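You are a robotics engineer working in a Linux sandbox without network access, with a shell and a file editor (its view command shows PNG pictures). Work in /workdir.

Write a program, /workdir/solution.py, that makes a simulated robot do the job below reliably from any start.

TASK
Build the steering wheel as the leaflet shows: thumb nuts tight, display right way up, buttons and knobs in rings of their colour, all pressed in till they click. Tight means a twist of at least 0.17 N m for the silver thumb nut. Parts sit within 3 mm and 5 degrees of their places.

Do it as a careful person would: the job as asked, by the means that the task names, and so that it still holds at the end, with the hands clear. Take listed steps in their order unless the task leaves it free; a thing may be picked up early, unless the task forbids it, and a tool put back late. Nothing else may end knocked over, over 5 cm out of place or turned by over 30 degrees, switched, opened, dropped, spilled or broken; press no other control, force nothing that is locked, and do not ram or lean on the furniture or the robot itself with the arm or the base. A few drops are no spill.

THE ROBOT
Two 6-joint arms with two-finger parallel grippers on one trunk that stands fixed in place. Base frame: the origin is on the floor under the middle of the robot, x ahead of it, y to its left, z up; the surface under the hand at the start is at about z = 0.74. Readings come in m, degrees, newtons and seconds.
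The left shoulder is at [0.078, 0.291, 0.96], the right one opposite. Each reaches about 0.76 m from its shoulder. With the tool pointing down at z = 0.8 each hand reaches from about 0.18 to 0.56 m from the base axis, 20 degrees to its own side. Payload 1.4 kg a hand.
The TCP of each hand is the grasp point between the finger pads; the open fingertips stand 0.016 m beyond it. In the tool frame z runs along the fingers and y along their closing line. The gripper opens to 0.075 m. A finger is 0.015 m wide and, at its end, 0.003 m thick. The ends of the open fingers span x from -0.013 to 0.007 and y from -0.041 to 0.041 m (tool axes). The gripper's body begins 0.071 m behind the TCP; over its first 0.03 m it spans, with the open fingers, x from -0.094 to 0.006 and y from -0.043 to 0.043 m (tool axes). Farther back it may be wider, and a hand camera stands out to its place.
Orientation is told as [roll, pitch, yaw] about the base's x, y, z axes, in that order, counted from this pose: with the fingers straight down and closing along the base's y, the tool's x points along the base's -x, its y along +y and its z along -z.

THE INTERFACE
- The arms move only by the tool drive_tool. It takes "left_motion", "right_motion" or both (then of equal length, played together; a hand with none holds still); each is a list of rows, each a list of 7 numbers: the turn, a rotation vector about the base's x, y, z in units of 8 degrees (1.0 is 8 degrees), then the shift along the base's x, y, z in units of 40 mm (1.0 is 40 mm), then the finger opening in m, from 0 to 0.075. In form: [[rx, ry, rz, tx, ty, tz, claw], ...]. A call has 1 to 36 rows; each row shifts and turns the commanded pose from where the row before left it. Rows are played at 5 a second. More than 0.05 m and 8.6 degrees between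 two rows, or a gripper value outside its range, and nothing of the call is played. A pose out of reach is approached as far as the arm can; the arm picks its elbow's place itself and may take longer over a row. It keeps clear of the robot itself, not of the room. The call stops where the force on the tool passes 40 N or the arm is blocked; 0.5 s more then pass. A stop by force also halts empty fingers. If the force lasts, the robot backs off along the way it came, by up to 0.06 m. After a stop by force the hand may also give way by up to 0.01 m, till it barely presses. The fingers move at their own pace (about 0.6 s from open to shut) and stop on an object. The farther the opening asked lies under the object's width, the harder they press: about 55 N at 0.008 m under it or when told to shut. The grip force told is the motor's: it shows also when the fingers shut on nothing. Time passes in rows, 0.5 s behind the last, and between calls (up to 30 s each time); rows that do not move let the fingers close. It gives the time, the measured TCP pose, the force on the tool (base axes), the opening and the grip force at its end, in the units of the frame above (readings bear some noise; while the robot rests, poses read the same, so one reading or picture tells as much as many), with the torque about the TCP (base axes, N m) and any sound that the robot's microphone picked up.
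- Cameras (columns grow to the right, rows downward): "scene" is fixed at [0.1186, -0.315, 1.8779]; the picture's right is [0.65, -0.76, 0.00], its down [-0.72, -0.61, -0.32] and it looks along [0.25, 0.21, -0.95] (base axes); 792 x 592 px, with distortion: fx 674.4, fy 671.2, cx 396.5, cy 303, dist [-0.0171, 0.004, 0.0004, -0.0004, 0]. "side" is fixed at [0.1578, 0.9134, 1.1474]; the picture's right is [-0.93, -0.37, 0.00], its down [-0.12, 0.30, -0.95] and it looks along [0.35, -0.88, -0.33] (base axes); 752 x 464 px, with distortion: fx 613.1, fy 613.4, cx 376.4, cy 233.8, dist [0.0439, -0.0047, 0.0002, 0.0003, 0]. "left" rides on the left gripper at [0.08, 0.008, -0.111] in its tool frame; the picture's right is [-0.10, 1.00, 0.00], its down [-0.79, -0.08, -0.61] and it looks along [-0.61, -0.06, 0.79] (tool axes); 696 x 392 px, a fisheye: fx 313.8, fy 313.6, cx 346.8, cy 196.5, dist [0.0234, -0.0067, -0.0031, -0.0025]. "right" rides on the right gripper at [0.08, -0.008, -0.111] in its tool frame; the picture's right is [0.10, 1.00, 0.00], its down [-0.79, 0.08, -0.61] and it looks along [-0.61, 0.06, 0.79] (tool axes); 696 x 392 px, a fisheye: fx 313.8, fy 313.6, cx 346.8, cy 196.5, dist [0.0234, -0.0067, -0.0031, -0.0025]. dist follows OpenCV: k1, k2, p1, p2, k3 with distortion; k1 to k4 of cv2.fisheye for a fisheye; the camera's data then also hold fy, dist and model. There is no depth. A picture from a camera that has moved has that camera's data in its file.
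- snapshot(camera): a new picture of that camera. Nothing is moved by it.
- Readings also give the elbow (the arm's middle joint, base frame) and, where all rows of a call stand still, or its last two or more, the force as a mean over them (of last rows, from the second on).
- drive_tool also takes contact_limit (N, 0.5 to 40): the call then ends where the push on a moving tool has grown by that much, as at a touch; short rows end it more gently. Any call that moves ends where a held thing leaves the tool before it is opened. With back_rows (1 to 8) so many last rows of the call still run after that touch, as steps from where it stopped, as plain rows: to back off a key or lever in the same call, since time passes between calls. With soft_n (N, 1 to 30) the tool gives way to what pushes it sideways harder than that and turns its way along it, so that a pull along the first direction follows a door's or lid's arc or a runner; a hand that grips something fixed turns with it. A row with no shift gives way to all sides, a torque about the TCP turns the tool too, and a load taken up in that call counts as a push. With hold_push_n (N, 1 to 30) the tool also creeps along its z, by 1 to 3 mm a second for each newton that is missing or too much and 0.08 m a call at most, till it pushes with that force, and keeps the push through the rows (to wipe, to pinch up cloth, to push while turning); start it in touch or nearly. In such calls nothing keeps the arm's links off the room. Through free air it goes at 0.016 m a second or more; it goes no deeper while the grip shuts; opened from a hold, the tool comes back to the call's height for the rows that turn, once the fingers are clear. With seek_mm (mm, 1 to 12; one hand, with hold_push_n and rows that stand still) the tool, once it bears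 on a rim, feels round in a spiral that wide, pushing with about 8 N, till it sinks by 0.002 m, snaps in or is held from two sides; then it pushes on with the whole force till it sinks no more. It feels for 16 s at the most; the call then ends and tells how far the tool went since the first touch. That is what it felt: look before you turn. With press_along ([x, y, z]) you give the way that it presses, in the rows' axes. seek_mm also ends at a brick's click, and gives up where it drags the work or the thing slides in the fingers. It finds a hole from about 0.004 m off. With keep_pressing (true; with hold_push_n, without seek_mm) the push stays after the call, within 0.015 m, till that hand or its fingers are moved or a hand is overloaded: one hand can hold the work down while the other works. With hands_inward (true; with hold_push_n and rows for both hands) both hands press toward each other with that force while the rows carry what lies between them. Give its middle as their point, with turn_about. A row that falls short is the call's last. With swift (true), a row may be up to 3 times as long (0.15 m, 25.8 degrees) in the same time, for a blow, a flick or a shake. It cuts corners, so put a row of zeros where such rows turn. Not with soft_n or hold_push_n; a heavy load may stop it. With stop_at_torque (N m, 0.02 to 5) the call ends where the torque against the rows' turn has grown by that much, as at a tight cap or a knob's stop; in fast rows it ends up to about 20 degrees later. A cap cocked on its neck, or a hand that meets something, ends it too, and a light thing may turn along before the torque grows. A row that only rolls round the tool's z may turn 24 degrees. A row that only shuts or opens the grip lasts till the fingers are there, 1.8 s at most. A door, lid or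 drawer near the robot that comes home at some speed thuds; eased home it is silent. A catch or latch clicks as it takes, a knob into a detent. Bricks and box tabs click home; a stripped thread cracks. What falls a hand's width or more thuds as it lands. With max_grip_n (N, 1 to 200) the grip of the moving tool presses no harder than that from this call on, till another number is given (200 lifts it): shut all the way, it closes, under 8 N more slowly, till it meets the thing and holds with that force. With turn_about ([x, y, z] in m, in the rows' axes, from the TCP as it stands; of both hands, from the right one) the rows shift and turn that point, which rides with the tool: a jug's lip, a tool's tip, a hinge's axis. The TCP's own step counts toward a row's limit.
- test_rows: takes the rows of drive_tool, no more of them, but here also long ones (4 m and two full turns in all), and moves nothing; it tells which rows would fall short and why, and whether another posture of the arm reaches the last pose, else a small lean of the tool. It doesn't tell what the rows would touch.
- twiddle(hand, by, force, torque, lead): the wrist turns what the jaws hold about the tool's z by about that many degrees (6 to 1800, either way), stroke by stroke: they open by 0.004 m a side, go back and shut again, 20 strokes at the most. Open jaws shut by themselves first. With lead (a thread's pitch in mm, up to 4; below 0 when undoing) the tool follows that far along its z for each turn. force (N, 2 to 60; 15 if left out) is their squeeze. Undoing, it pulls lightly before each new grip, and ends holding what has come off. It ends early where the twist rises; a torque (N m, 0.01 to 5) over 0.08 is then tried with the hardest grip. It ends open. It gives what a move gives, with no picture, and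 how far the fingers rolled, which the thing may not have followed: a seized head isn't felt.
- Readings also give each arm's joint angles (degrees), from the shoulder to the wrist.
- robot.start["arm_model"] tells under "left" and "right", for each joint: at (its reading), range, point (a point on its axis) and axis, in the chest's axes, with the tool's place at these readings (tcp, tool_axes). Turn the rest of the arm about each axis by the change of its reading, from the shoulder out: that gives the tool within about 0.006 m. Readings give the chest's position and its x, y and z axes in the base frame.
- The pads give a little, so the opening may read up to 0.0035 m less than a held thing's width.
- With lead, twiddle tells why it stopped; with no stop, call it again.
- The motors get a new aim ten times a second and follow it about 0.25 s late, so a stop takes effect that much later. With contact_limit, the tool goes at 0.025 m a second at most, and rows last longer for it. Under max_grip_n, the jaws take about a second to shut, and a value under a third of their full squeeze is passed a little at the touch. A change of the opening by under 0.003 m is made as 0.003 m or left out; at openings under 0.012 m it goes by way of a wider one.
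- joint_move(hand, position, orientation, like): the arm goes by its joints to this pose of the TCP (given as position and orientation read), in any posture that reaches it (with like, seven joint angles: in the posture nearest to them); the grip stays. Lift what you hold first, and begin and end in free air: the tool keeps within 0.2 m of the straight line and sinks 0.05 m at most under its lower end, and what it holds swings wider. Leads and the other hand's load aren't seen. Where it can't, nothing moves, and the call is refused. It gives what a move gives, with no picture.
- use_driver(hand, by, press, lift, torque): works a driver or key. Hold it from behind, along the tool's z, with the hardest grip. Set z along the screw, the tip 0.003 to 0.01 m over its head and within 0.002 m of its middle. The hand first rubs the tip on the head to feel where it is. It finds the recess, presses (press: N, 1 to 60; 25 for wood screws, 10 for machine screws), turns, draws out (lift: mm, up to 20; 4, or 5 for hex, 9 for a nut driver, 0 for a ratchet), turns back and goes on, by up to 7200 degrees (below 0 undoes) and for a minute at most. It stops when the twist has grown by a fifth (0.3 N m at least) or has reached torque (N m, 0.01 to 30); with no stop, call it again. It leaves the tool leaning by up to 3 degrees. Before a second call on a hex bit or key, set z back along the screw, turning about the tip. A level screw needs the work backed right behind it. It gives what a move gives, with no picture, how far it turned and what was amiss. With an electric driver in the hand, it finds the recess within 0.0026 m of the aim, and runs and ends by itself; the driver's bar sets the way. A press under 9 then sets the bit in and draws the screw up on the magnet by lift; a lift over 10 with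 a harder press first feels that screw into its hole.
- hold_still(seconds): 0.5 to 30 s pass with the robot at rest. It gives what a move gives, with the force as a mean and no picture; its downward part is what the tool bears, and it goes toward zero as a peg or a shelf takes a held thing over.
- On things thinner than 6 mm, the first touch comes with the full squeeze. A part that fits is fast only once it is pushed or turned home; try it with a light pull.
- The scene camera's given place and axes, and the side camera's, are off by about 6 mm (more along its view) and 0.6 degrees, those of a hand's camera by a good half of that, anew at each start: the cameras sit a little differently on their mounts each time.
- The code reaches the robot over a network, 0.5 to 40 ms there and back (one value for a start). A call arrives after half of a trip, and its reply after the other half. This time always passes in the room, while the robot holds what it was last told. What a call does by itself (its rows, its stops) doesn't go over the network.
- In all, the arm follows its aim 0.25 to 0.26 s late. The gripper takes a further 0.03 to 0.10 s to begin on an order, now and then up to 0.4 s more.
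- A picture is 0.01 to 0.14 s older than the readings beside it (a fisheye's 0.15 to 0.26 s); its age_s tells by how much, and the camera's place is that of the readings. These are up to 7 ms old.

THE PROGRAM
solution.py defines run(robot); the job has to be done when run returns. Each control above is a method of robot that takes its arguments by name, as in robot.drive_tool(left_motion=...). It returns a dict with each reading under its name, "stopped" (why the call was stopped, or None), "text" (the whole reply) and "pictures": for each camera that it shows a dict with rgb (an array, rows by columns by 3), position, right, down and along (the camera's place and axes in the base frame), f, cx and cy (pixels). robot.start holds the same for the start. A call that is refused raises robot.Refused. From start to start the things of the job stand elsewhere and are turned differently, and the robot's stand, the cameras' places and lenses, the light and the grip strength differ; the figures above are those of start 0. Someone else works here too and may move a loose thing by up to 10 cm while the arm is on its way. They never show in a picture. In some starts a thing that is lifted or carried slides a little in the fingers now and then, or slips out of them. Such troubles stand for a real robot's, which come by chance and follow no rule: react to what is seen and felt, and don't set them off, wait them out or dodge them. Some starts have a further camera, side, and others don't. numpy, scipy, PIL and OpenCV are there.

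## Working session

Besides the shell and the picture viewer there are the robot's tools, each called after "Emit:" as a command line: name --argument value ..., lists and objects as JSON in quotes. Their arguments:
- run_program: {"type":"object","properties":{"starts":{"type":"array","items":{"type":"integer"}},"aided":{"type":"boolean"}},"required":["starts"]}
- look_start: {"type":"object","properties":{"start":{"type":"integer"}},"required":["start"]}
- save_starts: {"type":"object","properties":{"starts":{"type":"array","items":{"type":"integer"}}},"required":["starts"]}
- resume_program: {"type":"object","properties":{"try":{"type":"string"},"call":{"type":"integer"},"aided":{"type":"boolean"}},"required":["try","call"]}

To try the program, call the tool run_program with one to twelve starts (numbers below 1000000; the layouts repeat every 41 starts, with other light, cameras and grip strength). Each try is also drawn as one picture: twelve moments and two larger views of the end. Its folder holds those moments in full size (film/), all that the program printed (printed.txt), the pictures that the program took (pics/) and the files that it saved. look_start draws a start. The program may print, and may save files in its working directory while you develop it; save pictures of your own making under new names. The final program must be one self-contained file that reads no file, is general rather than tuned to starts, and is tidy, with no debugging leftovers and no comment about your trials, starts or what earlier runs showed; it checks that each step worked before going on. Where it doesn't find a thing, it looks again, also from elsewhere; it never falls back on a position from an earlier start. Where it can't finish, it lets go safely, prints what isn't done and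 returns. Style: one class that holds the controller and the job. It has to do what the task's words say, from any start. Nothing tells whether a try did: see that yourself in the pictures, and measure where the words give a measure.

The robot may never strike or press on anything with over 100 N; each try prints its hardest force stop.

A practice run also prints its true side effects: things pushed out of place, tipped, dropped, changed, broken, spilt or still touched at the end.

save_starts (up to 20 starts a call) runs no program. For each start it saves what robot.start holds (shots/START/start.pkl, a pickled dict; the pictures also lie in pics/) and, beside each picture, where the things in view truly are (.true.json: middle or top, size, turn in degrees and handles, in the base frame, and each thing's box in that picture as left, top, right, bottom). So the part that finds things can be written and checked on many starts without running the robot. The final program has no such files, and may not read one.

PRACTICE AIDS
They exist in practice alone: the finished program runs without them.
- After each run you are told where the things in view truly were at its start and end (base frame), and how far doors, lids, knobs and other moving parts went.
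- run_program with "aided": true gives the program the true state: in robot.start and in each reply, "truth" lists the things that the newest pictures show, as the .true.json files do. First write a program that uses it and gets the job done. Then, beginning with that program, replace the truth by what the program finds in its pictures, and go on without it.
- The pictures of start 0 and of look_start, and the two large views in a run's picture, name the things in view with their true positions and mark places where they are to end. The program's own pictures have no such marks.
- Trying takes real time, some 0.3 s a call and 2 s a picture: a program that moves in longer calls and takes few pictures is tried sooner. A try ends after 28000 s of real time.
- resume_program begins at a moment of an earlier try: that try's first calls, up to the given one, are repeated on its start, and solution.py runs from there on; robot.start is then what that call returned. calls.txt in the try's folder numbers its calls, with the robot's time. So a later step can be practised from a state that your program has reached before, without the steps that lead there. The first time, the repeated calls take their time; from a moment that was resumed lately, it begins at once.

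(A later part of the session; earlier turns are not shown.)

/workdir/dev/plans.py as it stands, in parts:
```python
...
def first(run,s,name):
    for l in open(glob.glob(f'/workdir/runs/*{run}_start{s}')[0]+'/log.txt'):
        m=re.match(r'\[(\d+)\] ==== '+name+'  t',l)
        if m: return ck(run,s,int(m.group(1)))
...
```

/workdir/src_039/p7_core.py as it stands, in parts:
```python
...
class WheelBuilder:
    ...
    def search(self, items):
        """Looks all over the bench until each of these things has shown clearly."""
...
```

```bash
cd /workdir; cat src/p5_parts.py
```

```text
# ---------------------------------------------------------------- the things of the job
# The jig's frame has its origin on the table under the hub, x to the right and y away from the robot.
# A part's frame has its origin on the face that comes to rest, with z up.

TABLE = 0.74
STUDS = ((27, 10), (-27, 10), (0, -26))
STUD_TIP = 82
DARK = np.array([-0.7, -0.7, -0.7])
SILVER = ((0.8, 0.8, 1.2), (-7, 0, 7))
WOOD = (5, 0, -5)
RINGS = {"white": (-62, 36), "blue": (62, 36), "yellow": (-65, 72), "orange": (65, 72), "red": (-98, 62),
         "green": (98, 62), "purple": (-54, -36), "gold": (54, -36)}
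KNOBS = ("purple", "gold")
BUTTONS = tuple(colour for colour in RINGS if colour not in KNOBS)
CLICKING = ("button", "knob", "display", "grip")
RING_CONTRAST = {"red": (2, 0, 0), "yellow": (0.9, 0.9, 0), "white": (0.5, 0.5, 0.5), "green": (0, 2, 0),
                 "orange": (1.4, 0, 0), "blue": (0, 0, 2), "purple": (1, 0, 1.5), "gold": (0.9, 0.9, 0)}
CAP_CONTRAST = {"red": (2, -2, 0), "yellow": (0.7, 0.7, -1.4), "white": SILVER, "green": (-2, 2, 0),
                "orange": (1.3, 0, -1.3), "blue": (-1, 0, 1), "purple": (0, -1.5, 1.5), "gold": (0.7, 0.7, -1.4)}
LIGHT_GROUNDS = ("bench", "wood", "white", "red")
ANY_TURN = tuple(range(0, 360, 15))
RING_DISCS = [prism(circle(x, y, 8, 8), 3, 4) for x, y in RINGS.values()]
NUT_OVERTURNED = shift(z=12.5 * MM) @ spin("y", 180)


def holes(centres, radius, z, contrast=(-1, -1, -1)):
    return [mark(circle(x, y, radius), z, contrast, 0.005) for x, y in centres]


def box_outline(half_x, half_y, radius):
    return rounded(rectangle(radius - half_x, half_x - radius, radius - half_y, half_y - radius), radius)


def turned_body(profile, contrast):
    """A convex body of revolution from pairs of radius and height."""
    return solid(np.concatenate([at_height(circle(0, 0, radius), z) for radius, z in profile]), contrast, 0.005)


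def lying(height, axis="y", tilt=0.0, odds=1.0):
    """A way to rest on a level top, and how readily it is believed."""
    return shift(z=height * MM) @ spin(axis, tilt), odds


def holds(places, lows, pitches=np.arange(-28, 57, 4)):
    """Tool poses for these pinches at all pitches, with the fingers' lowest point at each of the heights; the first is the best."""
    index, low, pitch = combinations(range(len(places)), lows, pitches)
    x, y, yaw, width, slant = np.array([(*middle, *more) for middle, *more in places])[index.astype(int)].T
    leans = tool_pose((0, 0, 0), yaw, pitch) @ pose(-PAD)
    return {"poses": shift(x * MM, y * MM, low * MM - lowest(leans, FINGER_TIPS)) @ leans, "widths": width * MM,
            "fault": slant / 50 + np.hypot(x, y) / 400 + (pitch - 8) ** 2 / 4000 + (low != lows[0]), "lying": np.zeros(len(x), bool)}


def some(ways, chosen):
    return {key: column[chosen] for key, column in ways.items()}


def overhang(ways):
    """How far the fingertips of these holds reach under the part's lower face."""
    return np.maximum(abs(ways["poses"][:, 2, 1]) * ways["widths"] / 2 - lowest(ways["poses"], FINGER_TIPS), 0.0)


def one_way(T, width):
    return {"poses": T[None], "widths": np.array([width])}


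def corner_holds(outline, low):
    """Pinches from each corner of a rounded triangle to the side that lies opposite, square to it or at a slant."""
    points, places = along_loop(at_height(outline, 0), 0.5)[0][:, :2], []
    for (corner, facing), slant in itertools.product(zip(STUDS, (-53.1, 53.1, 0)), range(-24, 25, 8)):
        frame = spin("z", facing + slant)[:2, :2]
        across, along = ((points - corner) @ frame).T
        near, far = along[abs(across) < 7].min(), along[abs(across) < 7].max()
        if far - near < 66:
            places += [(corner + frame[:, 1] * (near + far) / 2, facing + slant + flip, far - near, slant ** 2 / 8) for flip in (0, 180)]
    return holds(places, [low])


def round_holds(radius, height, low):
    """Ways to hold a round part that stands, and one that lies with its x downward; the steepest of these can seat it."""
    yaw, pitch = np.array([(0, pitch) for pitch in range(54, 111, 4)] + [(180, -pitch) for pitch in range(46, 103, 4)]).T
    leans, steep = tool_pose((0, 0, 0), yaw, pitch), (0 < pitch) & (pitch < 78)
    tips, z = carry(leans, FINGER_TIPS), height / 2 * MM - carry(leans, [PAD])[:, 0, 2]
    z = np.where(steep, np.maximum(z, 1.2 * MM - tips[..., 2].min(1)), z)
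    on_its_side = {"poses": shift((radius - 1.8) * MM - tips[..., 0].max(1), 0, z) @ leans, "widths": np.full(len(z), 2 * radius * MM),
                   "fault": 0.3 + steep * (pitch - 58) ** 2 / 400, "lying": np.ones(len(z), bool)}
    return joined(holds([((0, 0), yaw, 2 * radius, 0) for yaw in ANY_TURN], [low]), on_its_side)


def long_holds(width):
    return holds([((x, 0), yaw, width, abs(x)) for x in (0, -12, 12) for yaw in (0, 180)], [2.5])


def flat_holds(thickness):
    """Pinches on the top and between the pins of a long part that lies on its side."""
    poses = shift(z=thickness / 2 * MM) @ spin("x", np.array([90, 90, -90, -90])) @ tool_pose((0, 0, 0), np.array([0, 180, 0, 180]), 0) @ pose(-PAD)
    return {"poses": poses, "widths": np.full(4, thickness * MM), "fault": np.zeros(4), "lying": np.ones(4, bool)}


def leaning_holds(width, height, overlap=4.5):
    """Pinches from the foot of a block's near side to its far upper edge, for a hand that leans to reach far.
    A slight lean does not last, for the fingers turn the block square."""
    roll, yaw, pitch, skew, short = combinations(range(4, 23, 2), (0, 180), (24, 30, 36, 40, 44, 48, 50, 53), (0, 4, 8), (0, 13, 25))
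    cos, sin = np.cos(np.radians(roll)), np.sin(np.radians(roll))
    foot = np.minimum((height * cos - width * sin - overlap) / cos, 2.5)
    near, far = np.maximum(foot, 0) * sin - width / 2 * cos, width / 2 * cos + height * sin
    poses = spin("x", roll) @ shift(0, (near + far) / 2 * MM, (width / 2 * sin + foot * cos) * MM) @ touching(tool_pose((0, 0, 0), yaw, pitch))
    ahead = np.sign(poses[:, 0, 2])
    return {"poses": shift(-ahead * short * MM) @ spin("z", skew * ahead) @ poses, "widths": (far - near + skew / 8) * MM,
            "fault": 0.2 + (roll < 8) + (roll / 25) ** 2 + (pitch - 8) ** 2 / 8000 + skew / 100 + (short / 50) ** 2, "lying": np.zeros(len(roll), bool)}


def joined(*tables):
    return {key: np.concatenate([ways[key] for ways in tables]) for key in tables[0]}


def skin_of(item):
    """Points all over a small part; a long one is taken without its pins."""
    if is_round(item):
        corners = corners_of(item["shape"])
        return np.linspace(corners, corners * (1, 1, 0) + item["core"], 4).reshape(-1, 3)
    corners = item["shape"][0]["points"]
    section = corners[ConvexHull(corners[:, 1:]).vertices] * (0, 1, 1)
    section = np.concatenate([section, along_loop(section, 3 * MM)[0]])
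    return np.linspace(*(section + (sign * (corners[:, 0].max() - 3 * MM), 0, 0) for sign in (1, -1)), 45).reshape(-1, 3)


def rough_holds(item, T, floor):
    """Pinches on a part at T from any side and at a slant, as deep as the floor lets them go."""
    long, skin = is_long(item), skin_of(item)
    yaw, pitch, roll, outward = combinations(range(0, 360, 6 if long else 12), (-32, -16, 0, 16, 30, 38, 44, 49), range(-40, 41, 4), range(1 + long))
    poses = inverse(T) @ tool_pose(carry(T, item["core"]), yaw, pitch, roll) @ pose(-PAD)
    line = abs(poses[:, :3, 1])
    along, up = np.degrees(np.arctan2(line[:, [0, 2]].T, [np.hypot(line[:, 1], line[:, 2]), np.hypot(line[:, 1], line[:, 0] * (not long))]))
    poses[:, 0, 3] -= outward * np.sign(poses[:, 0, 2]) * np.maximum(skin[:, 0].max() - (10 + 0.5 * along) * MM, 0.0)
    fault = (pitch - 8) ** 2 / 4000 + roll ** 2 / 1500 + 0.2 * outward
    fit, overturned = np.maximum(*(joint_room(arm_angles(hand, T @ poses @ shift(z=-0.035))) for hand in HANDS)) > -4, T[2, 2] < -0.75
    if long:
        between_pins = (up > 78) & (along < 10) & (outward == 0) & (0 <= pitch) & (pitch <= 30) & item["holds"]["lying"].any()
        fit &= (along < (30 if floor > TABLE else 54)) & ((up < item["slant"]) | between_pins)
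        fault += (along / (18 if floor > TABLE else 45)) ** 2 + 2 * (up / item["slant"]) ** 2 * ~between_pins
        fault += overturned * np.where((outward > 0) & (pitch > 40), (along / 15) ** 2 - pitch / 25, 1.0)
    else:
        fit &= (pitch < -30) | (pitch > 40) | (not overturned)
        fault += np.minimum(up, 90 - up) / 90
    best = np.flatnonzero(fit)[np.argsort(fault[fit])[:3000]]
    poses, fault, leans = poses[best], fault[best], T @ poses[best]
    x, y, z = np.moveaxis(carry(inverse(poses), skin).astype(np.float32), -1, 0)
    lifts = unit(leans[:, 2, :3] * (1, 0, 1))
    across = (unit(poses[:, :3, 1] * (not long, 1, 1)) @ skin.T).astype(np.float32)

    def reaches(values, rise):
        """The extremes of these values among the points that the fingers cover when they have risen by so much."""
        u, w = x - (rise * lifts[:, 0])[:, None], 15.5 * MM - z + (rise * lifts[:, 2])[:, None]
        covered = (w > np.maximum(0.2 * (4.5 * MM - u), 0)) & (u < 7 * MM) & (u > -4 * MM - 0.87 * w)
        return np.array([np.where(covered, sign * values, -1.0).max(1) for sign in (1, -1)])

    rise = 0.0
    for _ in range(2):
        sides = reaches(y, rise - 1 * MM)
        widths, middles = sides.sum(0), (sides[0] - sides[1]) / 2
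        tips = lowest(leans @ shift(y=middles), FINGER_TIPS) - abs(leans[:, 2, 1]) * opening_for(leans, widths) / 2
        rise = np.maximum(floor - 0.5 * MM - tips, 0.0) / np.linalg.norm(leans[:, 2, :3:2], axis=1)
    missed = [(np.array([across.max(1), -across.min(1)]) - reaches(across, rise + margin * MM)).max(0) / MM for margin in (2.0, 5.0)]
    ways = {"poses": poses @ pose(rise[:, None] * lifts) @ shift(y=middles), "widths": widths, "fault": fault + 0.15 * np.minimum(missed[1], 4)}
    return some(ways, (widths < WIDE_OPEN - 0.007) & (missed[0] < 1.5))


def thing(name, shape, paint, around, rests, turns=(0,), **more):
    """A thing's edges, its colours, points just off it, its ways to rest and the turns that leave it the same."""
    return {"name": name, "shape": shape, "paint": paint, "halo": around, "turns": turns,
            "rests": [T for T, _ in rests], "odds": [odds for _, odds in rests], "proud": 0.0, "lay": [0], "clear": 0.68, "shows": 0.5, **more}


def jig():
    base, hub, label = rectangle(-139.8, 139.8, -85.1, 39.5), circle(0, 0, 37, 48), rectangle(-30.3, 30.3, -82.9, -69.4)
    shape = [wall(base, 0, 7, ((-2.2, 0, 1.2), (-3, 0, 3))), mark(label, 7, (1.6, 0.4, -0.6)), wall(hub, 34, 40, SILVER, 0.012),
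             prism(base, 0, 6.8), prism(circle(0, 0, 36.5), 34, 39.8), prism(circle(0, 0, 27), 7, 34)]
    shape += [prism(circle(x, -52.4, 6), 7, 58, ((1.5, 1, 0), (-5, 0, 6))) for x in (-105.4, 105.4)]
    shape += [prism(circle(x, y, 3, 8), 40, STUD_TIP) for x, y in STUDS]
    shape += [prism(circle(x, y, 6.5, 8), 7, 10) for x in (-128, 128) for y in (-74, 28)]
    paint = [patch(base, 7, "grey", 1, 4, [circle(0, 0, 50), label]), patch(hub, 40, "white", 0.6)]
    spikes = np.array([(x, y, STUD_TIP) for x, y in STUDS] + [(x, -52.4, 58) for x in (-105.4, 105.4)]) * MM
    return thing("jig", shape, paint, halo(base, 3, (6, 12, 20)), [lying(0)], top=(base, 7, "grey"), spikes=spikes, clear=0.58)


def board(name, half_x, half_y, height, radius, centres, sockets, covered=()):
    """A wooden board with holes that parts stand in."""
    outline = rectangle(-half_x, half_x, -half_y, half_y)
    shape = [prism(outline, 0, height, WOOD, 0.02)] + holes(centres, radius, height)
    return thing(name, shape, [patch(outline, height, "wood", 1, 3, covered)], halo(outline, height / 2, (7, 13, 22)),
                 [lying(0)], top=(outline, height, "wood"),
                 sockets=[(kind, shift(x * MM, y * MM, height * MM) @ spin("z", yaw)) for kind, x, y, yaw in sockets])


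def rack():
    centres = [(x, 0) for x in range(-120, 121, 48)]
    return board("rack", 140, 20, 18, 6.3, centres, [("button", x, y, 0) for x, y in centres])


def tray():
    centres = [(-95, 20), (-95, -20), (-37, 20), (-37, -20), (35, 32), (85, 32), (30, -32), (90, -32)]
    sockets = [("grip", -95, 0, 90), ("grip", -37, 0, 90), ("display", 60, 32, 0), ("knob", 30, -32, 0), ("knob", 90, -32, 0)]
    return board("tray", 120, 60, 12, 3.8, centres, sockets, [rectangle(15, 105, 5, 60)])


def leaflet():
    sheet, rest = rectangle(-210, 210, 0, 297), lying(3, "x", 60)
    panels = [rectangle(112, 190, 18, 68), rectangle(20, 85, 28, 68), rectangle(-185, -125, 212, 232), rectangle(125, 178, 216, 238)]
    bench, _, _ = patch(rectangle(-210, 210, -30, 0), 1, "bench")
    paint = [patch(panel, 0, "dark") for panel in panels] + [patch(sheet, 0, "paper", 2, 4, panels)]
    return thing("leaflet", [prism(sheet, -4, 0, SILVER, 0.02)], paint + [(carry(inverse(rest[0]), bench), "bench", 2)],
                 halo(panels[0], 0, 12), [rest], ground="paper", clear=0.44)


def paddle_bar():
    outline = mirrored([(8.8, -37.7), (14.3, -35.3), (34.1, -18.6), (39.2, -15.1), (46.6, -12.8), (76, -10), (78.3, -32.8),
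                        (80.9, -34.9), (95.3, -30.4), (97.8, -22.8), (97.9, 24.8), (95.4, 32.7), (81.7, 37), (78.4, 36.3),
                        (76.5, 16.5), (37.4, 22)])
    pieces = (rectangle(-98, -77, -34, 36), rectangle(77, 98, -34, 36), rectangle(-77, 77, -11, 19),
              np.array([(-38, -11), (-10, -37), (10, -37), (38, -11)]))
    shape = [wall(outline, 0, 4, (-0.9, 0, 0.9), 0.012)] + holes(STUDS, 3.45, 4, (1.2, 0, -1.2))
    lobes = [((x, y), yaw, 20, 0) for x in (-87.5, 87.5) for y in (-23, 27) for yaw in (90, -90)]
    return thing("paddle bar", shape + [prism(piece, 0.5, 3.9) for piece in pieces], [patch(outline, 4, "blue")],
                 halo(outline, 2, (4, 8)), [lying(22), lying(0, odds=0.8)], kind="plate", depth=(STUD_TIP - 40) * MM, seat=shift(z=40 * MM),
                 holds=holds(lobes, [-5, 0.7]), lay=[], blocks=rectangle(-62, 62, -31, 31))


def wheel_plate():
    outline = mirrored([(39.4, -61.8), (74.8, -62), (88.6, -63.2), (100.5, -65.7), (110.5, -67.4), (119.8, -63.4), (128, -56.7),
                        (130.3, -44.9), (130.9, -9.3), (130.2, 28.2), (128.1, 52.1), (121.5, 66.7), (112.2, 80.4),
                        (97.2, 85.7), (78.8, 89.1), (39.4, 89.7)])
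    shape, paint = [wall(outline, 0, 4, DARK), prism(outline * 0.98, 0.5, 3.9)], [patch(outline, 4, "rubber", 1, 4)]
    for colour, (x, y) in RINGS.items():
        outer, inner = (14.5, 10.9) if colour in KNOBS else (11.25, 7.4)
        contrast = np.array(RING_CONTRAST[colour])
        shape += [mark(circle(x, y, outer, 32), 4, contrast), mark(circle(x, y, inner, 32), 4, -contrast)]
        paint.append((at_height(circle(x, y, (outer + inner) / 2, 10), 4) * MM, colour, 0.06))
    rims = [((x, -8), yaw, 29.5, 0) for x in (-115, 115) for yaw in (90, -90)]
    return thing("wheel plate", shape, paint, halo(outline, 2, (5, 10, 18)), [lying(22), lying(0, odds=0.8)], top=(outline, 4, "black"),
                 kind="plate", depth=(STUD_TIP - 58) * MM, seat=shift(z=58 * MM), holds=holds(rims, [-5, 0.7]), lay=[],
                 blocks=rectangle(-57, 57, -61, 61), clear=0.57)


def triangle(name, colour, height, seat, low):
    """A three-cornered plate. A silver one shows white only where it faces up, for its upright faces mirror the bench."""
    outline, silver = rounded(STUDS, 9.25, 24), colour == "white"
    shape = [mark(outline, height, SILVER, 0.008), prism(outline, 0, height)] if silver else [prism(outline, 0, height, (1.2, -1.2, 0), 0.008)]
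    on_edge = [(shift(z=gap * MM) @ spin("x", 90) @ spin("z", yaw), 0.65) for gap, yaw in ((19.3, 180), (24.9, 53.1), (24.9, -53.1))]
    item = thing(name, shape + holes(STUDS, 3.35, height), [patch(outline, height, colour, 1, 2, [circle(*stud, 3) for stud in STUDS])],
                 halo(outline, height * 0.7, 6), [lying(0), *on_edge * (not silver)], top=(outline, height, colour), kind="plate",
                 depth=(STUD_TIP - seat) * MM, seat=shift(z=seat * MM), holds=corner_holds(outline, low))
    if not silver:
        return item
    corners, rims = at_height(np.array(STUDS), 0), []
    for start, end in zip(corners, np.roll(corners, -1, 0)):
        side = np.array([start, end, end + height * UP, start + height * UP]) + 9.25 * np.cross(unit(end - start), UP)
        rims.append({**shape[0], "points": side * MM})
    return with_second_look(item, [(np.concatenate([halo(outline, z, 0.5) for z in (3, height - 3)]), "paper", 1)],
                            [(T, 1.15) for T, _ in on_edge], shape=shape[1:] + rims,
                            halo=np.concatenate([halo(outline, z, 0)[::2] for z in (-6, height + 6)]))


def thumb_nut(number):
    outline = circle(0, 0, 11.22, 24)
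    shape = [mark(outline, 12.5, SILVER, 0.005), prism(outline, 0, 12.5)] + holes([(0, 0)], 3.04, 12.5)
    paint = [patch(outline, 12.5, "white", 1, 1.5, [circle(0, 0, 3.5)]), patch(circle(0, 0, 1.6), 12.2, "dark", 0.4, 0)]
    return thing(f"thumb nut {number + 1}", shape, paint, halo(outline, 8, 7), [lying(0), lying(11, "y", 90, 0.75)], ANY_TURN,
                 kind="nut", depth=12 * MM, proud=6 * MM, seat=shift(*np.r_[STUDS[number], 70] * MM), holds=round_holds(11, 12.5, 2.5),
                 core=6.3 * MM * UP, lay=[0, 1], shows=0.8, like_a_ring=True)


def with_second_look(item, paint, rests, **more):
    """A part that shows other colours when it lies upside down, or on another ground."""
    return {**item, "second look": {**item, "paint": paint, "rests": [T for T, _ in rests], "odds": [odds for _, odds in rests], **more}}


def button(colour):
    shape = [turned_body([(8.88, 0), (8.88, 9.1), (6, 12.55)], CAP_CONTRAST[colour]),
             turned_body([(4.6, -11.9), (5.48, -10.9), (5.48, 0)], (-1, -1, 0))]
    item = thing(colour + " button", shape, [(ball(6, 6.5), colour, 1), (ball(3.3, -7.5), "dark", 0.5)], ball(17, 6.5),
                 [lying(9, "y", 90), lying(8.6, "y", 73), lying(12.1, odds=0.85)], ANY_TURN,
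                 kind="button", depth=12 * MM, proud=1 * MM, seat=shift(*np.r_[RINGS[colour], 62] * MM), holds=round_holds(9, 9.3, 2),
                 core=4.7 * MM * UP)
    near_side = np.concatenate([at_height(circle(0, 0, 7.3)[7:14], z) for z in (0.5, 4, 7.5)]) * MM
    paint = [(near_side, colour.replace("white", "paper"), 1), (ball(3.8, -7), "dark", 0.7)]
    return with_second_look(item, paint, [lying(13.1, "y", 180)], halo=ball(18, 3), like_a_ring=True)


def knob(colour):
    shape = [turned_body([(11.1, 0), (11.1, 11.3), (8.6, 14)], CAP_CONTRAST[colour]), prism(circle(0, 0, 4, 8), -8, 0)]
    return thing(colour + " knob", shape, [patch(circle(0, 0, 11), 7, colour)], ball(20, 7),
                 [lying(8), lying(11.1, "y", 90, 0.8), lying(8.4, "y", 49, 0.8), lying(14, "y", 180, 0.85)], ANY_TURN,
                 kind="knob", depth=8 * MM, proud=1 * MM, seat=shift(*np.r_[RINGS[colour], 62] * MM), holds=round_holds(11, 11.3, 2.5),
                 core=5.7 * MM * UP, lay=[0, 1])


def display():
    outline, screen = box_outline(41, 21.5, 3), rectangle(-35.1, 35.1, -16.15, 10.75)
    shape = [prism(outline, 0, 15.5, (-0.7, -0.7, 0), 0.025), {**mark(screen, 15.5, (0, 1, 0), 0.006), "swells": 0.0}]
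    paint = [patch(screen, 15.5, "screen"), patch(outline, 15.5, "dark", 1, 1.2, [screen])]
    on_edge = [lying(21.5, "x", tilt, 0.7) for tilt in (90, -90)]
    item = thing("display", shape + [prism(circle(x, 0, 3, 8), -8, 0) for x in (-25, 25)], paint, halo(outline, 10, 5),
                 [lying(8), lying(7.3, "x", 23, 0.9), lying(7.3, "x", -23, 0.9), *on_edge],
                 kind="display", depth=8 * MM, proud=1.5 * MM, seat=shift(0, 62 * MM, 62 * MM),
                 holds=joined(long_holds(44), leaning_holds(44, 16), flat_holds(15.5)), core=8 * MM * UP, slant=23, pins=25)
    return with_second_look(item, [patch(outline, 0, "rubber", 1, 3)], [lying(15.5, "x", 180, 0.7), *on_edge], seen_on=LIGHT_GROUNDS)


def grip(side):
    corner = 5.7 * unit(np.array([(1, 0, 0), (0, 1, 0), (0, 0, 1), (1, 1, 1), *itertools.permutations((0.87, 0.5, 0))]))
    body = np.concatenate([(corner + (40.7, 8.3, 3.5)) * signs for signs in itertools.product((1, -1), repeat=3)]) + 9.2 * UP
    shape = [solid(body, ((-3.2, 0, 2.5), (1.2, 1.2, 1.2)), 0.008)] + [prism(circle(x, 0, 2.8, 8), -8, 0, DARK, 0.003) for x in (-20, 20)]
    outline = box_outline(46, 14, 3)
    paint = [patch(outline, 9.2, "rubber", 1, 3), (np.array([(x, 0, z) for x in (-20, 20) for z in (-3.5, -6)]) * MM, "rubber", 0.2)]
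    rests = [lying(8), lying(7.6, "x", 42, 0.95), lying(14, "x", 90, 0.95), lying(18.4, "x", 180, 0.85)]
    item = thing(side + " grip", shape, paint, halo(outline, 9.2, 7), rests, (0, 180),
                 kind="grip", depth=8 * MM, proud=1.5 * MM, seat=shift(-116 * MM * side_of(side), -10 * MM, 62 * MM) @ spin("z", 90),
                 holds=joined(long_holds(28), flat_holds(18.4)), core=9.2 * MM * UP, slant=50, pins=20, seen_on=LIGHT_GROUNDS, shows=0.8)
    return with_second_look(item, [patch(outline, 9.2, "slate", 1, 3)], rests, seen_on=("black",))


def make_fixtures():
    return [jig(), rack(), tray(), leaflet()]


def make_parts():
    """The parts in the leaflet's order, each with its seat on the jig and the ways to hold it."""
    plates = [paddle_bar(), triangle("spacer", "white", 14, 44, 3), wheel_plate(), triangle("clamp plate", "red", 8, 62, 1.2)]
    return (plates + [thumb_nut(number) for number in range(3)] + [button(colour) for colour in BUTTONS]
            + [knob(colour) for colour in KNOBS] + [display()] + [grip(side) for side in HANDS])


def shape_at(item, T):
    """The edges that a thing shows at a pose."""
    return item.get("second look", item)["shape"] if abs(T[2, 2]) < 0.3 else item["shape"]


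def corners_of(shape):
    return np.concatenate([feature["points"] for feature in shape])


def middle_of(item):
    return item["paint"][0][0].mean(0)


def is_round(item):
    return item["turns"] is ANY_TURN


def is_long(item):
    return "core" in item and not is_round(item)


def facing(item, poses, eye):
    """These poses of a thing; a long part is rolled about its core to face the eye."""
    if not is_long(item):
        return poses
    _, y, z = (np.einsum("ij,ijk->ik", eye - poses[:, :3, 3], poses[:, :3, :3]) - item["core"]).T
    return poses @ pose(item["core"]) @ spin("x", np.degrees(np.arctan2(-y, z))) @ pose(-item["core"])


def lies(item, T):
    """Whether a round part is on its side."""
    return is_round(item) & (abs(T[..., 2, 2]) < 0.75)


def alike(item, A, B):
    """Whether two poses of a thing are much the same."""
    agreement = (A[:3, :3] * (B @ spin("z", item["turns"]))[:, :3, :3]).sum(2)
    return (np.linalg.norm(carry(A, middle_of(item)) - carry(B, middle_of(item))) < 0.018
            and ((agreement[:, 0] > 0.8) & (agreement[:, 2] > 0.975)).any())


def squared(item, T, width):
    """A part's pose T in the tool's frame once the fingers have shut to this width; None if that fits none of its holds."""
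    ways = item["holds"]
    misfit = abs(ways["widths"] - 1 * MM - width)
    if misfit.min() > 2 * MM:
        return None
    if is_round(item):
        T = T @ spin("z", heading(T[1, :2]) - 90)
        T = T @ spin("z", 180 * (T[2, 0] < 0))
    lines = ways["poses"][:, :3, 1] @ T[:3, :3].T
    apart = np.linalg.norm(carry(T @ ways["poses"], [PAD])[:, 0] - PAD, axis=1)
    best = np.argmin(np.arccos(np.clip(lines[:, 1], -1, 1)) + 10 * apart + 0.25 * (misfit / MM) ** 2)
    if is_long(item) and unit(T[1, 1:3]) @ unit(ways["poses"][best, 1:3, 1]) < 0.55:
        return None
    axis = np.cross(lines[best], (0, 1, 0))
    T = pose(PAD, turn(unit(axis) * math.atan2(np.linalg.norm(axis), lines[best, 1]))) @ pose(-PAD) @ T
    return shift(y=-(T @ ways["poses"][best])[1, 3]) @ T


def boxes_of(shape, T):
    """Boxes around the solids of a shape."""
    yaw, faces = heading(T[:3, 1]), [T[:3, 2]] * int(0.1 < T[2, 2] < 0.9999)
    return [box_around(carry(T, feature["points"]), yaw, faces) for feature in shape if feature["kind"] == "solid"]
```

```bash
cd /workdir; dev/L 039 225 591 650 210 | cut -c1-210; ls runs | cut -d_ -f1 | uniq -c | tail -12
```

```text
[591] see l wheel plate NO 0.18/0.22 n337 [4.1 -4.1 -1.1 0.3 -1.4 0.3] sd [3.9 2.8 4.8 0.5 0.7 0.5] | true [448 -145 800] y-90 t0 bel-true [2.2 -0.2 0.3] y-90 t0
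[591] seen_at_seat -> (([-2. , -1.1, 0.7, 0.3, -0.1, 0.1]), '| true [509 -80 803] y119 t0 bel-true [2.1 -0.1 -0.4] y-90 t0')
[591] ==== orange button t1293
[591] plan -> right cost 0.60 tool [219 -336 756 41 -24 0] rel pitch 66 w18.0 seat
[592] d l n29 t1303 [168 566 964 70 6 0] e100 F [1. 0.1 -1.] tz -0.01 w27.4 g0 
[593] d r n18 t1307 [221 -332 828 30 -10 0] e137 F [-0.8 -0.6 0.2] tz -0.01 w75.0 g0 
[594] see r rack ok 0.98 n68 [-4.1 -0.2 -1.6 -0.1 0.6 0.] sd [4.4 2.1 1.8 0.4 0.7 0.5] 
[594] spot r orange button 0.84 p0.84 e1.01 r0 [203 -346 749 -147 90] | true [201 -344 749] y-142 t90 bel-true [2.6 -1.6 -0.] y-147 t90
[595] d r n14 t1311 [229 -362 822 -45 -19 0] e125 F [0.1 -0.1 1.] tz 0.05 w75.0 g0 
[596] see r rack ok 0.99 n128 [-2.4 2.2 0.5 0.4 0.5 -0.4] sd [3.8 2.5 2. 0.4 0.6 0.5] 
[596] see r orange button ok 1.00 n127 [-1.1 0.1 0.1 0.5 -0.3 -0.8] sd [0.8 0.7 1. 5.6 4.8 0.8] | true [201 -344 749] y-142 t90 bel-true [1.9 -1.6 0.] y51 t89
[596] plan -> right cost 0.50 tool [214 -337 757 39 -27 0] rel pitch 62 w18.0 seat
[597] d r n1 t1315 [230 -362 822 -44 -19 0] e125 F [0.5 -0.1 -0.2] tz 0.02 w30.8 g0 
[598] d r n15 t1319 [212 -335 803 38 -28 0] e131 F [1.5 -0.4 0.1] tz -0.04 w30.8 g0 
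[599] see r orange button ok 1.00 n137 [-0.7 -0.1 -0. 2.4 0.2 -0.2] sd [3.4 1.7 1.4 5.3 4.2 0.7] | true [201 -344 749] y-142 t90 bel-true [1.9 -1.7 -0.] y85 t88
[600] d r n7 t1321 [213 -337 780 38 -27 0] e132 {'contact_limit': 15} F [-0.4 0.2 0.1] tz -0.01 w30.8 g0 
[601] see r orange button ok 0.99 n156 [-1.7 -0.1 0.2 1.1 -0.2 0.1] sd [1.9 0.8 1.3 5. 4. 0.5] | true [201 -344 749] y-142 t90 bel-true [1.9 -1.7 -0.] y81 t87
[602] d r n5 t1322 [214 -338 769 39 -25 0] e133 {'contact_limit': 15} F [-0.5 -0.4 0.7] tz -0.01 w30.8 g0 
[603] d r n6 t1324 [213 -338 759 39 -26 0] e133 {'contact_limit': 15} F [2.2 2.4 7.7] tz 0.04 w30.5 g0 
[604] d r n1 t1325 [211 -339 759 39 -26 0] e134 F [1.9 2. 6.] tz -0.01 w16.8 g56 
[605] d r n7 t1327 [213 -338 790 39 -25 -1] e134 F [0.5 0.7 -1.2] tz -0.02 w16.5 g58 
[606] see r orange button ok 0.97 n141 [-1.3 -0.7 -0.5 0.9 -1. -0.7] sd [1.3 1.2 1.5 2.2 2.5 1.5] | true [201 -345 779] y-147 t89 bel-true [2.3 -1.1 -0.1] y34 t85
[606] plan_load -> sqTrue w16.5 seat
[607] d r n20 t1332 [503 -222 902 60 59 0] e108 F [-1.5 1. 0.4] tz -0.07 w16.5 g58 
[608] see r orange button ok 0.92 n125 [-0.3 -0.6 0. 1.4 -0.6 0.] sd [0.6 1. 0.3 1. 0.7 1.5] | true [500 -215 889] y-120 t6 bel-true [5.9 1. -1.5] y60 t1
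[608] see r wheel plate ok 0.93 n201 [3.2 -0.9 -1.8 -0.2 -0.4 -0.2] sd [3.7 2.9 3.1 0.4 0.7 0.5] | true [448 -145 800] y-90 t0 bel-true [2.1 -0.2 0.3] y-90 t0
[608] look_at_work -> (([-7.7, -3.1, 85.9]), 'tilt 1.5')
[609] d r n10 t1335 [504 -220 868 60 59 0] e110 {'contact_limit': 15} F [-0.6 0.2 0.6] tz 0.01 w16.5 g58 
[610] see r orange button ok 0.88 n140 [0.2 0.4 -0.1 -0.2 -0.1 -0.1] sd [0.4 0.7 0.3 0.7 0.6 1.5] | true [507 -215 855] y-120 t6 bel-true [2.3 3.5 -0.3] y60 t1
[610] see r wheel plate ok 0.90 n386 [-1.5 1.4 -1. -0.2 0.2 0.1] sd [2.1 1.6 1.7 0.2 0.4 0.3] | true [448 -145 800] y-90 t0 bel-true [2.1 -0.2 0.3] y-90 t0
[610] look_at_work -> (([-0.7, -3. , 53.2]), 'tilt 0.6')
[611] d r n9 t1338 [505 -221 837 60 59 0] e112 {'contact_limit': 15} F [0.8 0.1 -0.1] tz 0.01 w16.5 g58 
[612] see r orange button ok 0.83/0.91 n141 [0.1 0.2 -0.1 0.3 -0.2 -0.1] sd [0.4 0.7 0.3 0.7 0.5 1.5] | true [507 -215 823] y-120 t6 bel-true [3.3 2.6 0.4] y60 t1
[612] see r wheel plate ok 0.55/0.56 n401 [-0.1 0.2 0.2 0.1 -0. 0.] sd [1.9 1.3 1.6 0.2 0.4 0.2] | true [448 -145 800] y-90 t0 bel-true [2.1 -0.2 0.3] y-90 t0
[612] look_at_work -> (([-0.8, -2.4, 20.7]), 'tilt 0.7')
[613] d r n6 t1341 [504 -221 830 60 58 0] e112 {'contact_limit': 15} F [-1.1 0.4 -0.4] tz -0.02 w16.5 g58 
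[614] d r n9 t1343 [507 -220 828 60 59 -1] e112 {'hold_push_n': 3} F [-2.3 -1.9 4.3] tz -0.03 w16.5 g58 
[615] d r n6 t1345 [507 -220 828 60 59 -1] e112 {'hold_push_n': 3} F [-2. -2. 3.6] tz 0.04 w16.5 g58 
[616] see r orange button ok 0.87 n115 [0.3 0.8 0.2 -0.2 0. 0.1] sd [0.3 0.6 0.3 0.7 0.5 1.5] | true [508 -214 815] y-120 t6 bel-true [4. 3.7 -0.5] y60 t0
[616] see r wheel plate NO 0.34/0.34 n374 [-0.6 1. -0.5 -0. 0. 0.2] sd [3.3 2.6 3.1 0.4 0.7 0.5] | true [448 -145 800] y-90 t0 bel-true [2.1 -0.2 0.3] y-90 t0
[616] look_at_work -> (([0.8, -0.2, 11.9]), 'tilt 0.4')
[616] height_over_seat -> 12.1
[617] d r n2 t1364 [508 -217 823 62 62 -4] e115 {'hold_push_n': 8, 'seek_mm': 5} F [-1.2 -1.5 8.4] tz -0.03 w16.5 g58 {'went since the first tou': [0.0007, 0.0076, -0.0033]}
[618] see r orange button NO 0.32/0.55 n100 [-0.2 -0.1 0.1 0. -0.1 -0.1] sd [0.3 0.6 0.3 0.7 0.5 1.5] | true [508 -208 813] y-116 t25 bel-true [5.4 0.4 -3.4] y62 t5
[618] see r wheel plate NO 0.00 n0 [0. 0. 0. 0. 0. 0.] sd [3.7 3. 3.4 0.4 0.8 0.5] | true [448 -145 800] y-90 t0 bel-true [2.1 -0.2 0.3] y-90 t0
[618] look_at_work -> (([2.3, 2.6, 7.]), 'tilt 5.0')
[618] height_over_seat -> 7.4
[619] d r n6 t1366 [508 -217 823 62 62 -4] e115 {'hold_push_n': 2} F [1.3 4.6 3.8] tz -0.01 w16.5 g58 
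[620] d r n13 t1369 [498 -224 864 60 58 -1] e112 F [0.6 -0.2 -1.1] tz 0.02 w16.5 g58 
[621] see r orange button ok 0.47/0.75 n137 [-0.4 -0.1 0.9 -0.3 0.2 0.2] sd [0.3 0.6 0.3 0.7 0.5 1.5] | true [498 -219 851] y-116 t28 bel-true [5.1 3. -0.1] y61 t1
[621] see r wheel plate ok 0.87 n413 [0.9 -1.2 0. -0.1 -0. -0.2] sd [3.1 2.3 2.7 0.3 0.6 0.4] | true [448 -145 800] y-90 t0 bel-true [2.1 -0.2 0.3] y-90 t0
[621] look_at_work -> (([-8.7, -4.5, 48.2]), 'tilt 0.6')
[622] d r n5 t1372 [504 -223 863 60 57 -1] e110 {'contact_limit': 15} F [0.1 -1.3 0.5] tz 0.02 w16.2 g58 
[623] see r orange button ok 0.54/0.77 n125 [-0.2 -0.2 0.4 -0.2 0. 0.1] sd [0.4 0.6 0.3 0.7 0.5 1.5] | true [505 -221 852] y-117 t29 bel-true [3.6 5.6 -1.4] y60 t1
[623] see r wheel plate ok 0.89 n386 [-1.1 1.5 -1.2 -0.1 0.2 0.1] sd [1.5 1.2 1.3 0.2 0.3 0.2] | true [448 -145 800] y-90 t0 bel-true [2.1 -0.2 0.3] y-90 t0
[623] look_at_work -> (([-1.8, -6.8, 49.4]), 'tilt 1.2')
[624] d r n8 t1375 [503 -224 834 59 57 0] e112 {'contact_limit': 15} F [-0.1 -0.4 1.1] tz 0.0 w16.2 g58 
[625] see r orange button ok 0.53/0.69 n126 [-0.1 -0.1 0.3 -0.2 0.2 0.2] sd [0.4 0.6 0.3 0.8 0.6 1.5] | true [503 -221 821] y-117 t29 bel-true [5.1 4.9 -0.4] y60 t1
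[625] see r wheel plate ok 0.54/0.54 n388 [0.2 0.6 0. 0.2 -0.1 0.2] sd [1.9 1.2 1.6 0.2 0.4 0.2] | true [448 -145 800] y-90 t0 bel-true [2.1 -0.2 0.3] y-90 t0
[625] look_at_work -> (([-3.4, -6.6, 17.9]), 'tilt 1.6')
[626] d r n7 t1378 [504 -222 828 59 58 0] e113 {'contact_limit': 15} F [-2.1 -0.1 -0.4] tz -0.03 w16.2 g58 
[627] d r n5 t1380 [504 -221 829 59 58 0] e113 {'contact_limit': 15} F [-0.5 0.5 0.4] tz 0.01 w16.2 g58 
[628] d r n4 t1381 [506 -221 831 60 59 0] e113 {'contact_limit': 15} F [-1.2 0.4 1.3] tz 0.0 w16.2 g58 
[629] d r n9 t1383 [507 -218 827 60 60 -1] e113 {'hold_push_n': 3} F [-1.4 -1.3 3.6] tz 0.01 w16.2 g58 
[630] d r n6 t1385 [507 -218 826 60 60 -1] e113 {'hold_push_n': 3} F [-1.8 -1.4 4.] tz -0.01 w16.2 g58 
[631] see r orange button ok 0.49/0.66 n106 [-0.2 0. 0.5 -0.1 0.2 0.3] sd [0.3 0.6 0.3 0.8 0.6 1.5] | true [508 -214 815] y-116 t27 bel-true [3.8 4.1 -0.4] y61 t1
[631] see r wheel plate NO 0.25/0.31 n398 [2.8 -2.9 -2.8 -0.9 -1.4 0.3] sd [3.7 2.8 3.3 0.4 0.8 0.5] | true [448 -145 800] y-90 t0 bel-true [2.1 -0.2 0.3] y-90 t0
[631] look_at_work -> (([0.7, 0.3, 12.]), 'tilt 1.4')
[631] height_over_seat -> 12.1
[632] d r n2 t1404 [505 -217 820 60 62 -8] e120 {'hold_push_n': 8, 'seek_mm': 7} F [-0.4 -0.9 8.4] tz 0.02 w16.5 g57 {'went since the first tou': [-0.0005, -0.0007, -0.005]}
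[633] see r orange button NO 0.33/0.74 n82 [-0.1 -0.3 0.3 -0.1 0. 0.1] sd [0.3 0.6 0.3 0.9 0.6 1.5] | true [507 -217 813] y-113 t58 bel-true [4.2 8.1 -5.1] y61 t8
[633] see r wheel plate NO 0.00 n0 [0. 0. 0. 0. 0. 0.] sd [4.1 3.2 3.7 0.4 0.9 0.6] | true [448 -145 800] y-90 t0 bel-true [2.1 -0.2 0.3] y-90 t0
[633] look_at_work -> (([0.1, 1.2, 5.3]), 'tilt 8.1')
[633] height_over_seat -> 5.6
[633] press 
[634] d r n3 t1406 [505 -216 816 60 62 -8] e121 F [-0.4 -5.5 14.8] tz 0.03 w16.5 g58 
[635] d r n3 t1407 [504 -215 811 60 62 -8] e121 F [0.7 -4.3 16.8] tz 0.03 w16.5 g58 
[636] d r n3 t1408 [503 -215 809 60 62 -7] e121 F [-0.5 -5.6 22.] tz 0.04 w16.5 g58 
[637] d r n3 t1409 [501 -215 805 60 62 -7] e121 F [0.9 -6.3 24.9] tz 0.05 w16.5 g58 
[638] d r n3 t1410 [500 -215 803 60 63 -7] e122 F [-1.3 -6.3 32.4] tz 0.07 w16.5 g58 
[639] d r n7 t1412 [504 -214 814 60 63 -8] e121 F [3.9 -0.9 8.9] tz -0.05 w16.2 g58 
[640] see r orange button NO 0.12/0.47 n60 [-0.2 -0.1 0.3 -0.3 0.1 -0.] sd [0.3 0.6 0.3 0.9 0.6 1.5] | true [507 -213 810] y-105 t76 bel-true [3.3 7.1 -7.9] y61 t8
[640] see r wheel plate NO 0.00 n0 [0. 0. 0. 0. 0. 0.] sd [4.6 3.4 4.2 0.4 1. 0.7] | true [448 -145 800] y-90 t0 bel-true [2.1 -0.2 0.3] y-90 t0
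[640] look_at_work -> (([-0.8, 4.3, -0.4]), 'tilt 8.0')
[640] height_over_seat -> -0.1
[641] d r n6 t1414 [498 -214 815 60 61 -6] e121 {'hold_push_n': 2} F [4.6 -0.4 6.5] tz 0.0 w16.5 g58 
[641] release 
[642] d r n1 t1415 [499 -215 815 60 61 -6] e121 F [3.9 -1.6 6.3] tz 0.02 w26.9 g0 
[643] d r n6 t1417 [473 -216 833 59 56 1] e120 F [-0.3 -0.1 -0.8] tz 0.01 w27.4 g0 
[644] see r wheel plate ok 0.51/0.52 n392 [-0.9 0.8 -0.4 0.1 0.2 0.1] sd [3.7 2.7 3.3 0.4 0.8 0.5] | true [448 -145 800] y-90 t0 bel-true [2.1 -0.2 0.3] y-90 t0
[644] seen_at_seat -> (([0.5, -0.2, 2.2, 1.7, -0.5, -0.1]), '| true [507 -213 809] y-39 t84 bel-true [4.2 2.9 -6.4] y-90 t0')
[645] d r n10 t1422 [493 -219 860 55 19 2] e80 F [0.1 0. 0.1] tz 0.04 w75.0 g0 
[647] see r wheel plate ok 0.98 n345 [-0.1 -0.2 -1.3 -0.2 0.1 0.] sd [3.4 2.9 2.9 0.4 0.6 0.5] | true [448 -145 800] y-90 t0 bel-true [2.1 -0.2 0.3] y-90 t0
[647] seen_at_seat -> (([0.4, -0.2, 2.7, 0.3, -0.5, -0.]), '| true [507 -213 809] y-39 t84 bel-true [4.2 2.9 -6.4] y-90 t0')
[647] press_home 
[648] d r n1 t1424 [493 -218 858 55 19 2] e80 F [-1.1 -0.5 0.2] tz 0.01 w0.0 g45 
[649] d r n9 t1426 [509 -208 874 14 12 1] e63 F [0.4 -0.1 0.1] tz 0.05 w0.0 g44 
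[650] see r wheel plate ok 0.97 n335 [0.2 0.6 -0.2 -0.1 -0. -0.2] sd [3.2 2.8 2.7 0.4 0.6 0.5] | true [448 -145 800] y-90 t0 bel-true [2.1 -0.2 0.3] y-90 t0
      3 030
     12 031
     12 032
     12 033
     12 034
     12 035
      1 036
      1 037
      1 038
     12 039
```

```bash
cd /workdir; cat > dev/rt.py <<'E'
import re,glob,sys
rows=[]
for f in sorted(glob.glob('/workdir/runs/0[23]*_start*/log.txt')):
    if int(f.split('/')[3][:3])<27: continue
    name=None;state=0;last=None
    for l in open(f):
        m=re.match(r'\[(\d+)\] ==== (.*?)\s+(aside )?t\d',l)
        if m: name=m.group(2);state=0;first=None;continue
        if not name or not re.search('button|knob|nut',name): continue
        m=re.match(r'\[(\d+)\] see \w '+name+r' (ok|NO) ([-\d.]+)(?:/([-\d.]+))? n(\d+).*true \[.*?\] y-?\d+ t(\d+) bel-true \[(.*?)\] y-?\d+ t(\d+)',l)
        if m: last=m.groups()
        if 'height_over_seat' in l: state=1
        m=re.search(r'look_at_work -> .*?\[(.*?)\]',l)
        if m and last:
            z=float(m.group(1).split(',')[2])
            if z>25 and state==0 and first is None: first=last; rows.append(('first',f.split('/')[3],name,last))
            if z>25 and state==1: state=2; rows.append(('retry',f.split('/')[3],name,last,first and first[2]))
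import numpy as np
F=[r for r in rows if r[0]=='first']; print(len(F))
m=np.array([float(r[3][2]) for r in F]); print(np.percentile(m,[1,3,10,50]))
for r in F:
    if float(r[3][2])<.7 or 12<int(r[3][5])<168: print('F',r[1],r[2],r[3][0],r[3][1:5],'t',r[3][5],'bt',r[3][7])
for r in rows:
    if r[0]=='retry': print('R',r[1],r[2],r[3][0],r[3][1:5],'first',r[4],'t',r[3][5],'bt',r[3][7])
E
python dev/rt.py
```

```text
0Traceback (most recent call last):
  File "/workdir/dev/rt.py", line 20, in <module>
    m=np.array([float(r[3][2]) for r in F]); print(np.percentile(m,[1,3,10,50]))
                                                   ~~~~~~~~~~~~~^^^^^^^^^^^^^^^
    return _quantile_unchecked(
        a, q, axis, out, overwrite_input, method, keepdims, weights)
    return _ureduce(a,
                    func=_quantile_ureduce_func,
    ...<5 lines>...
                    overwrite_input=overwrite_input,
                    method=method)
    r = func(a, **kwargs)
    result = _quantile(arr,
                       quantiles=q,
    ...<2 lines>...
                       out=out,
                       weights=wgt)
    slices_having_nans = np.isnan(arr[-1, ...])
                                  ~~~^^^^^^^^^
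IndexError: index -1 is out of bounds for axis 0 with size 0
```

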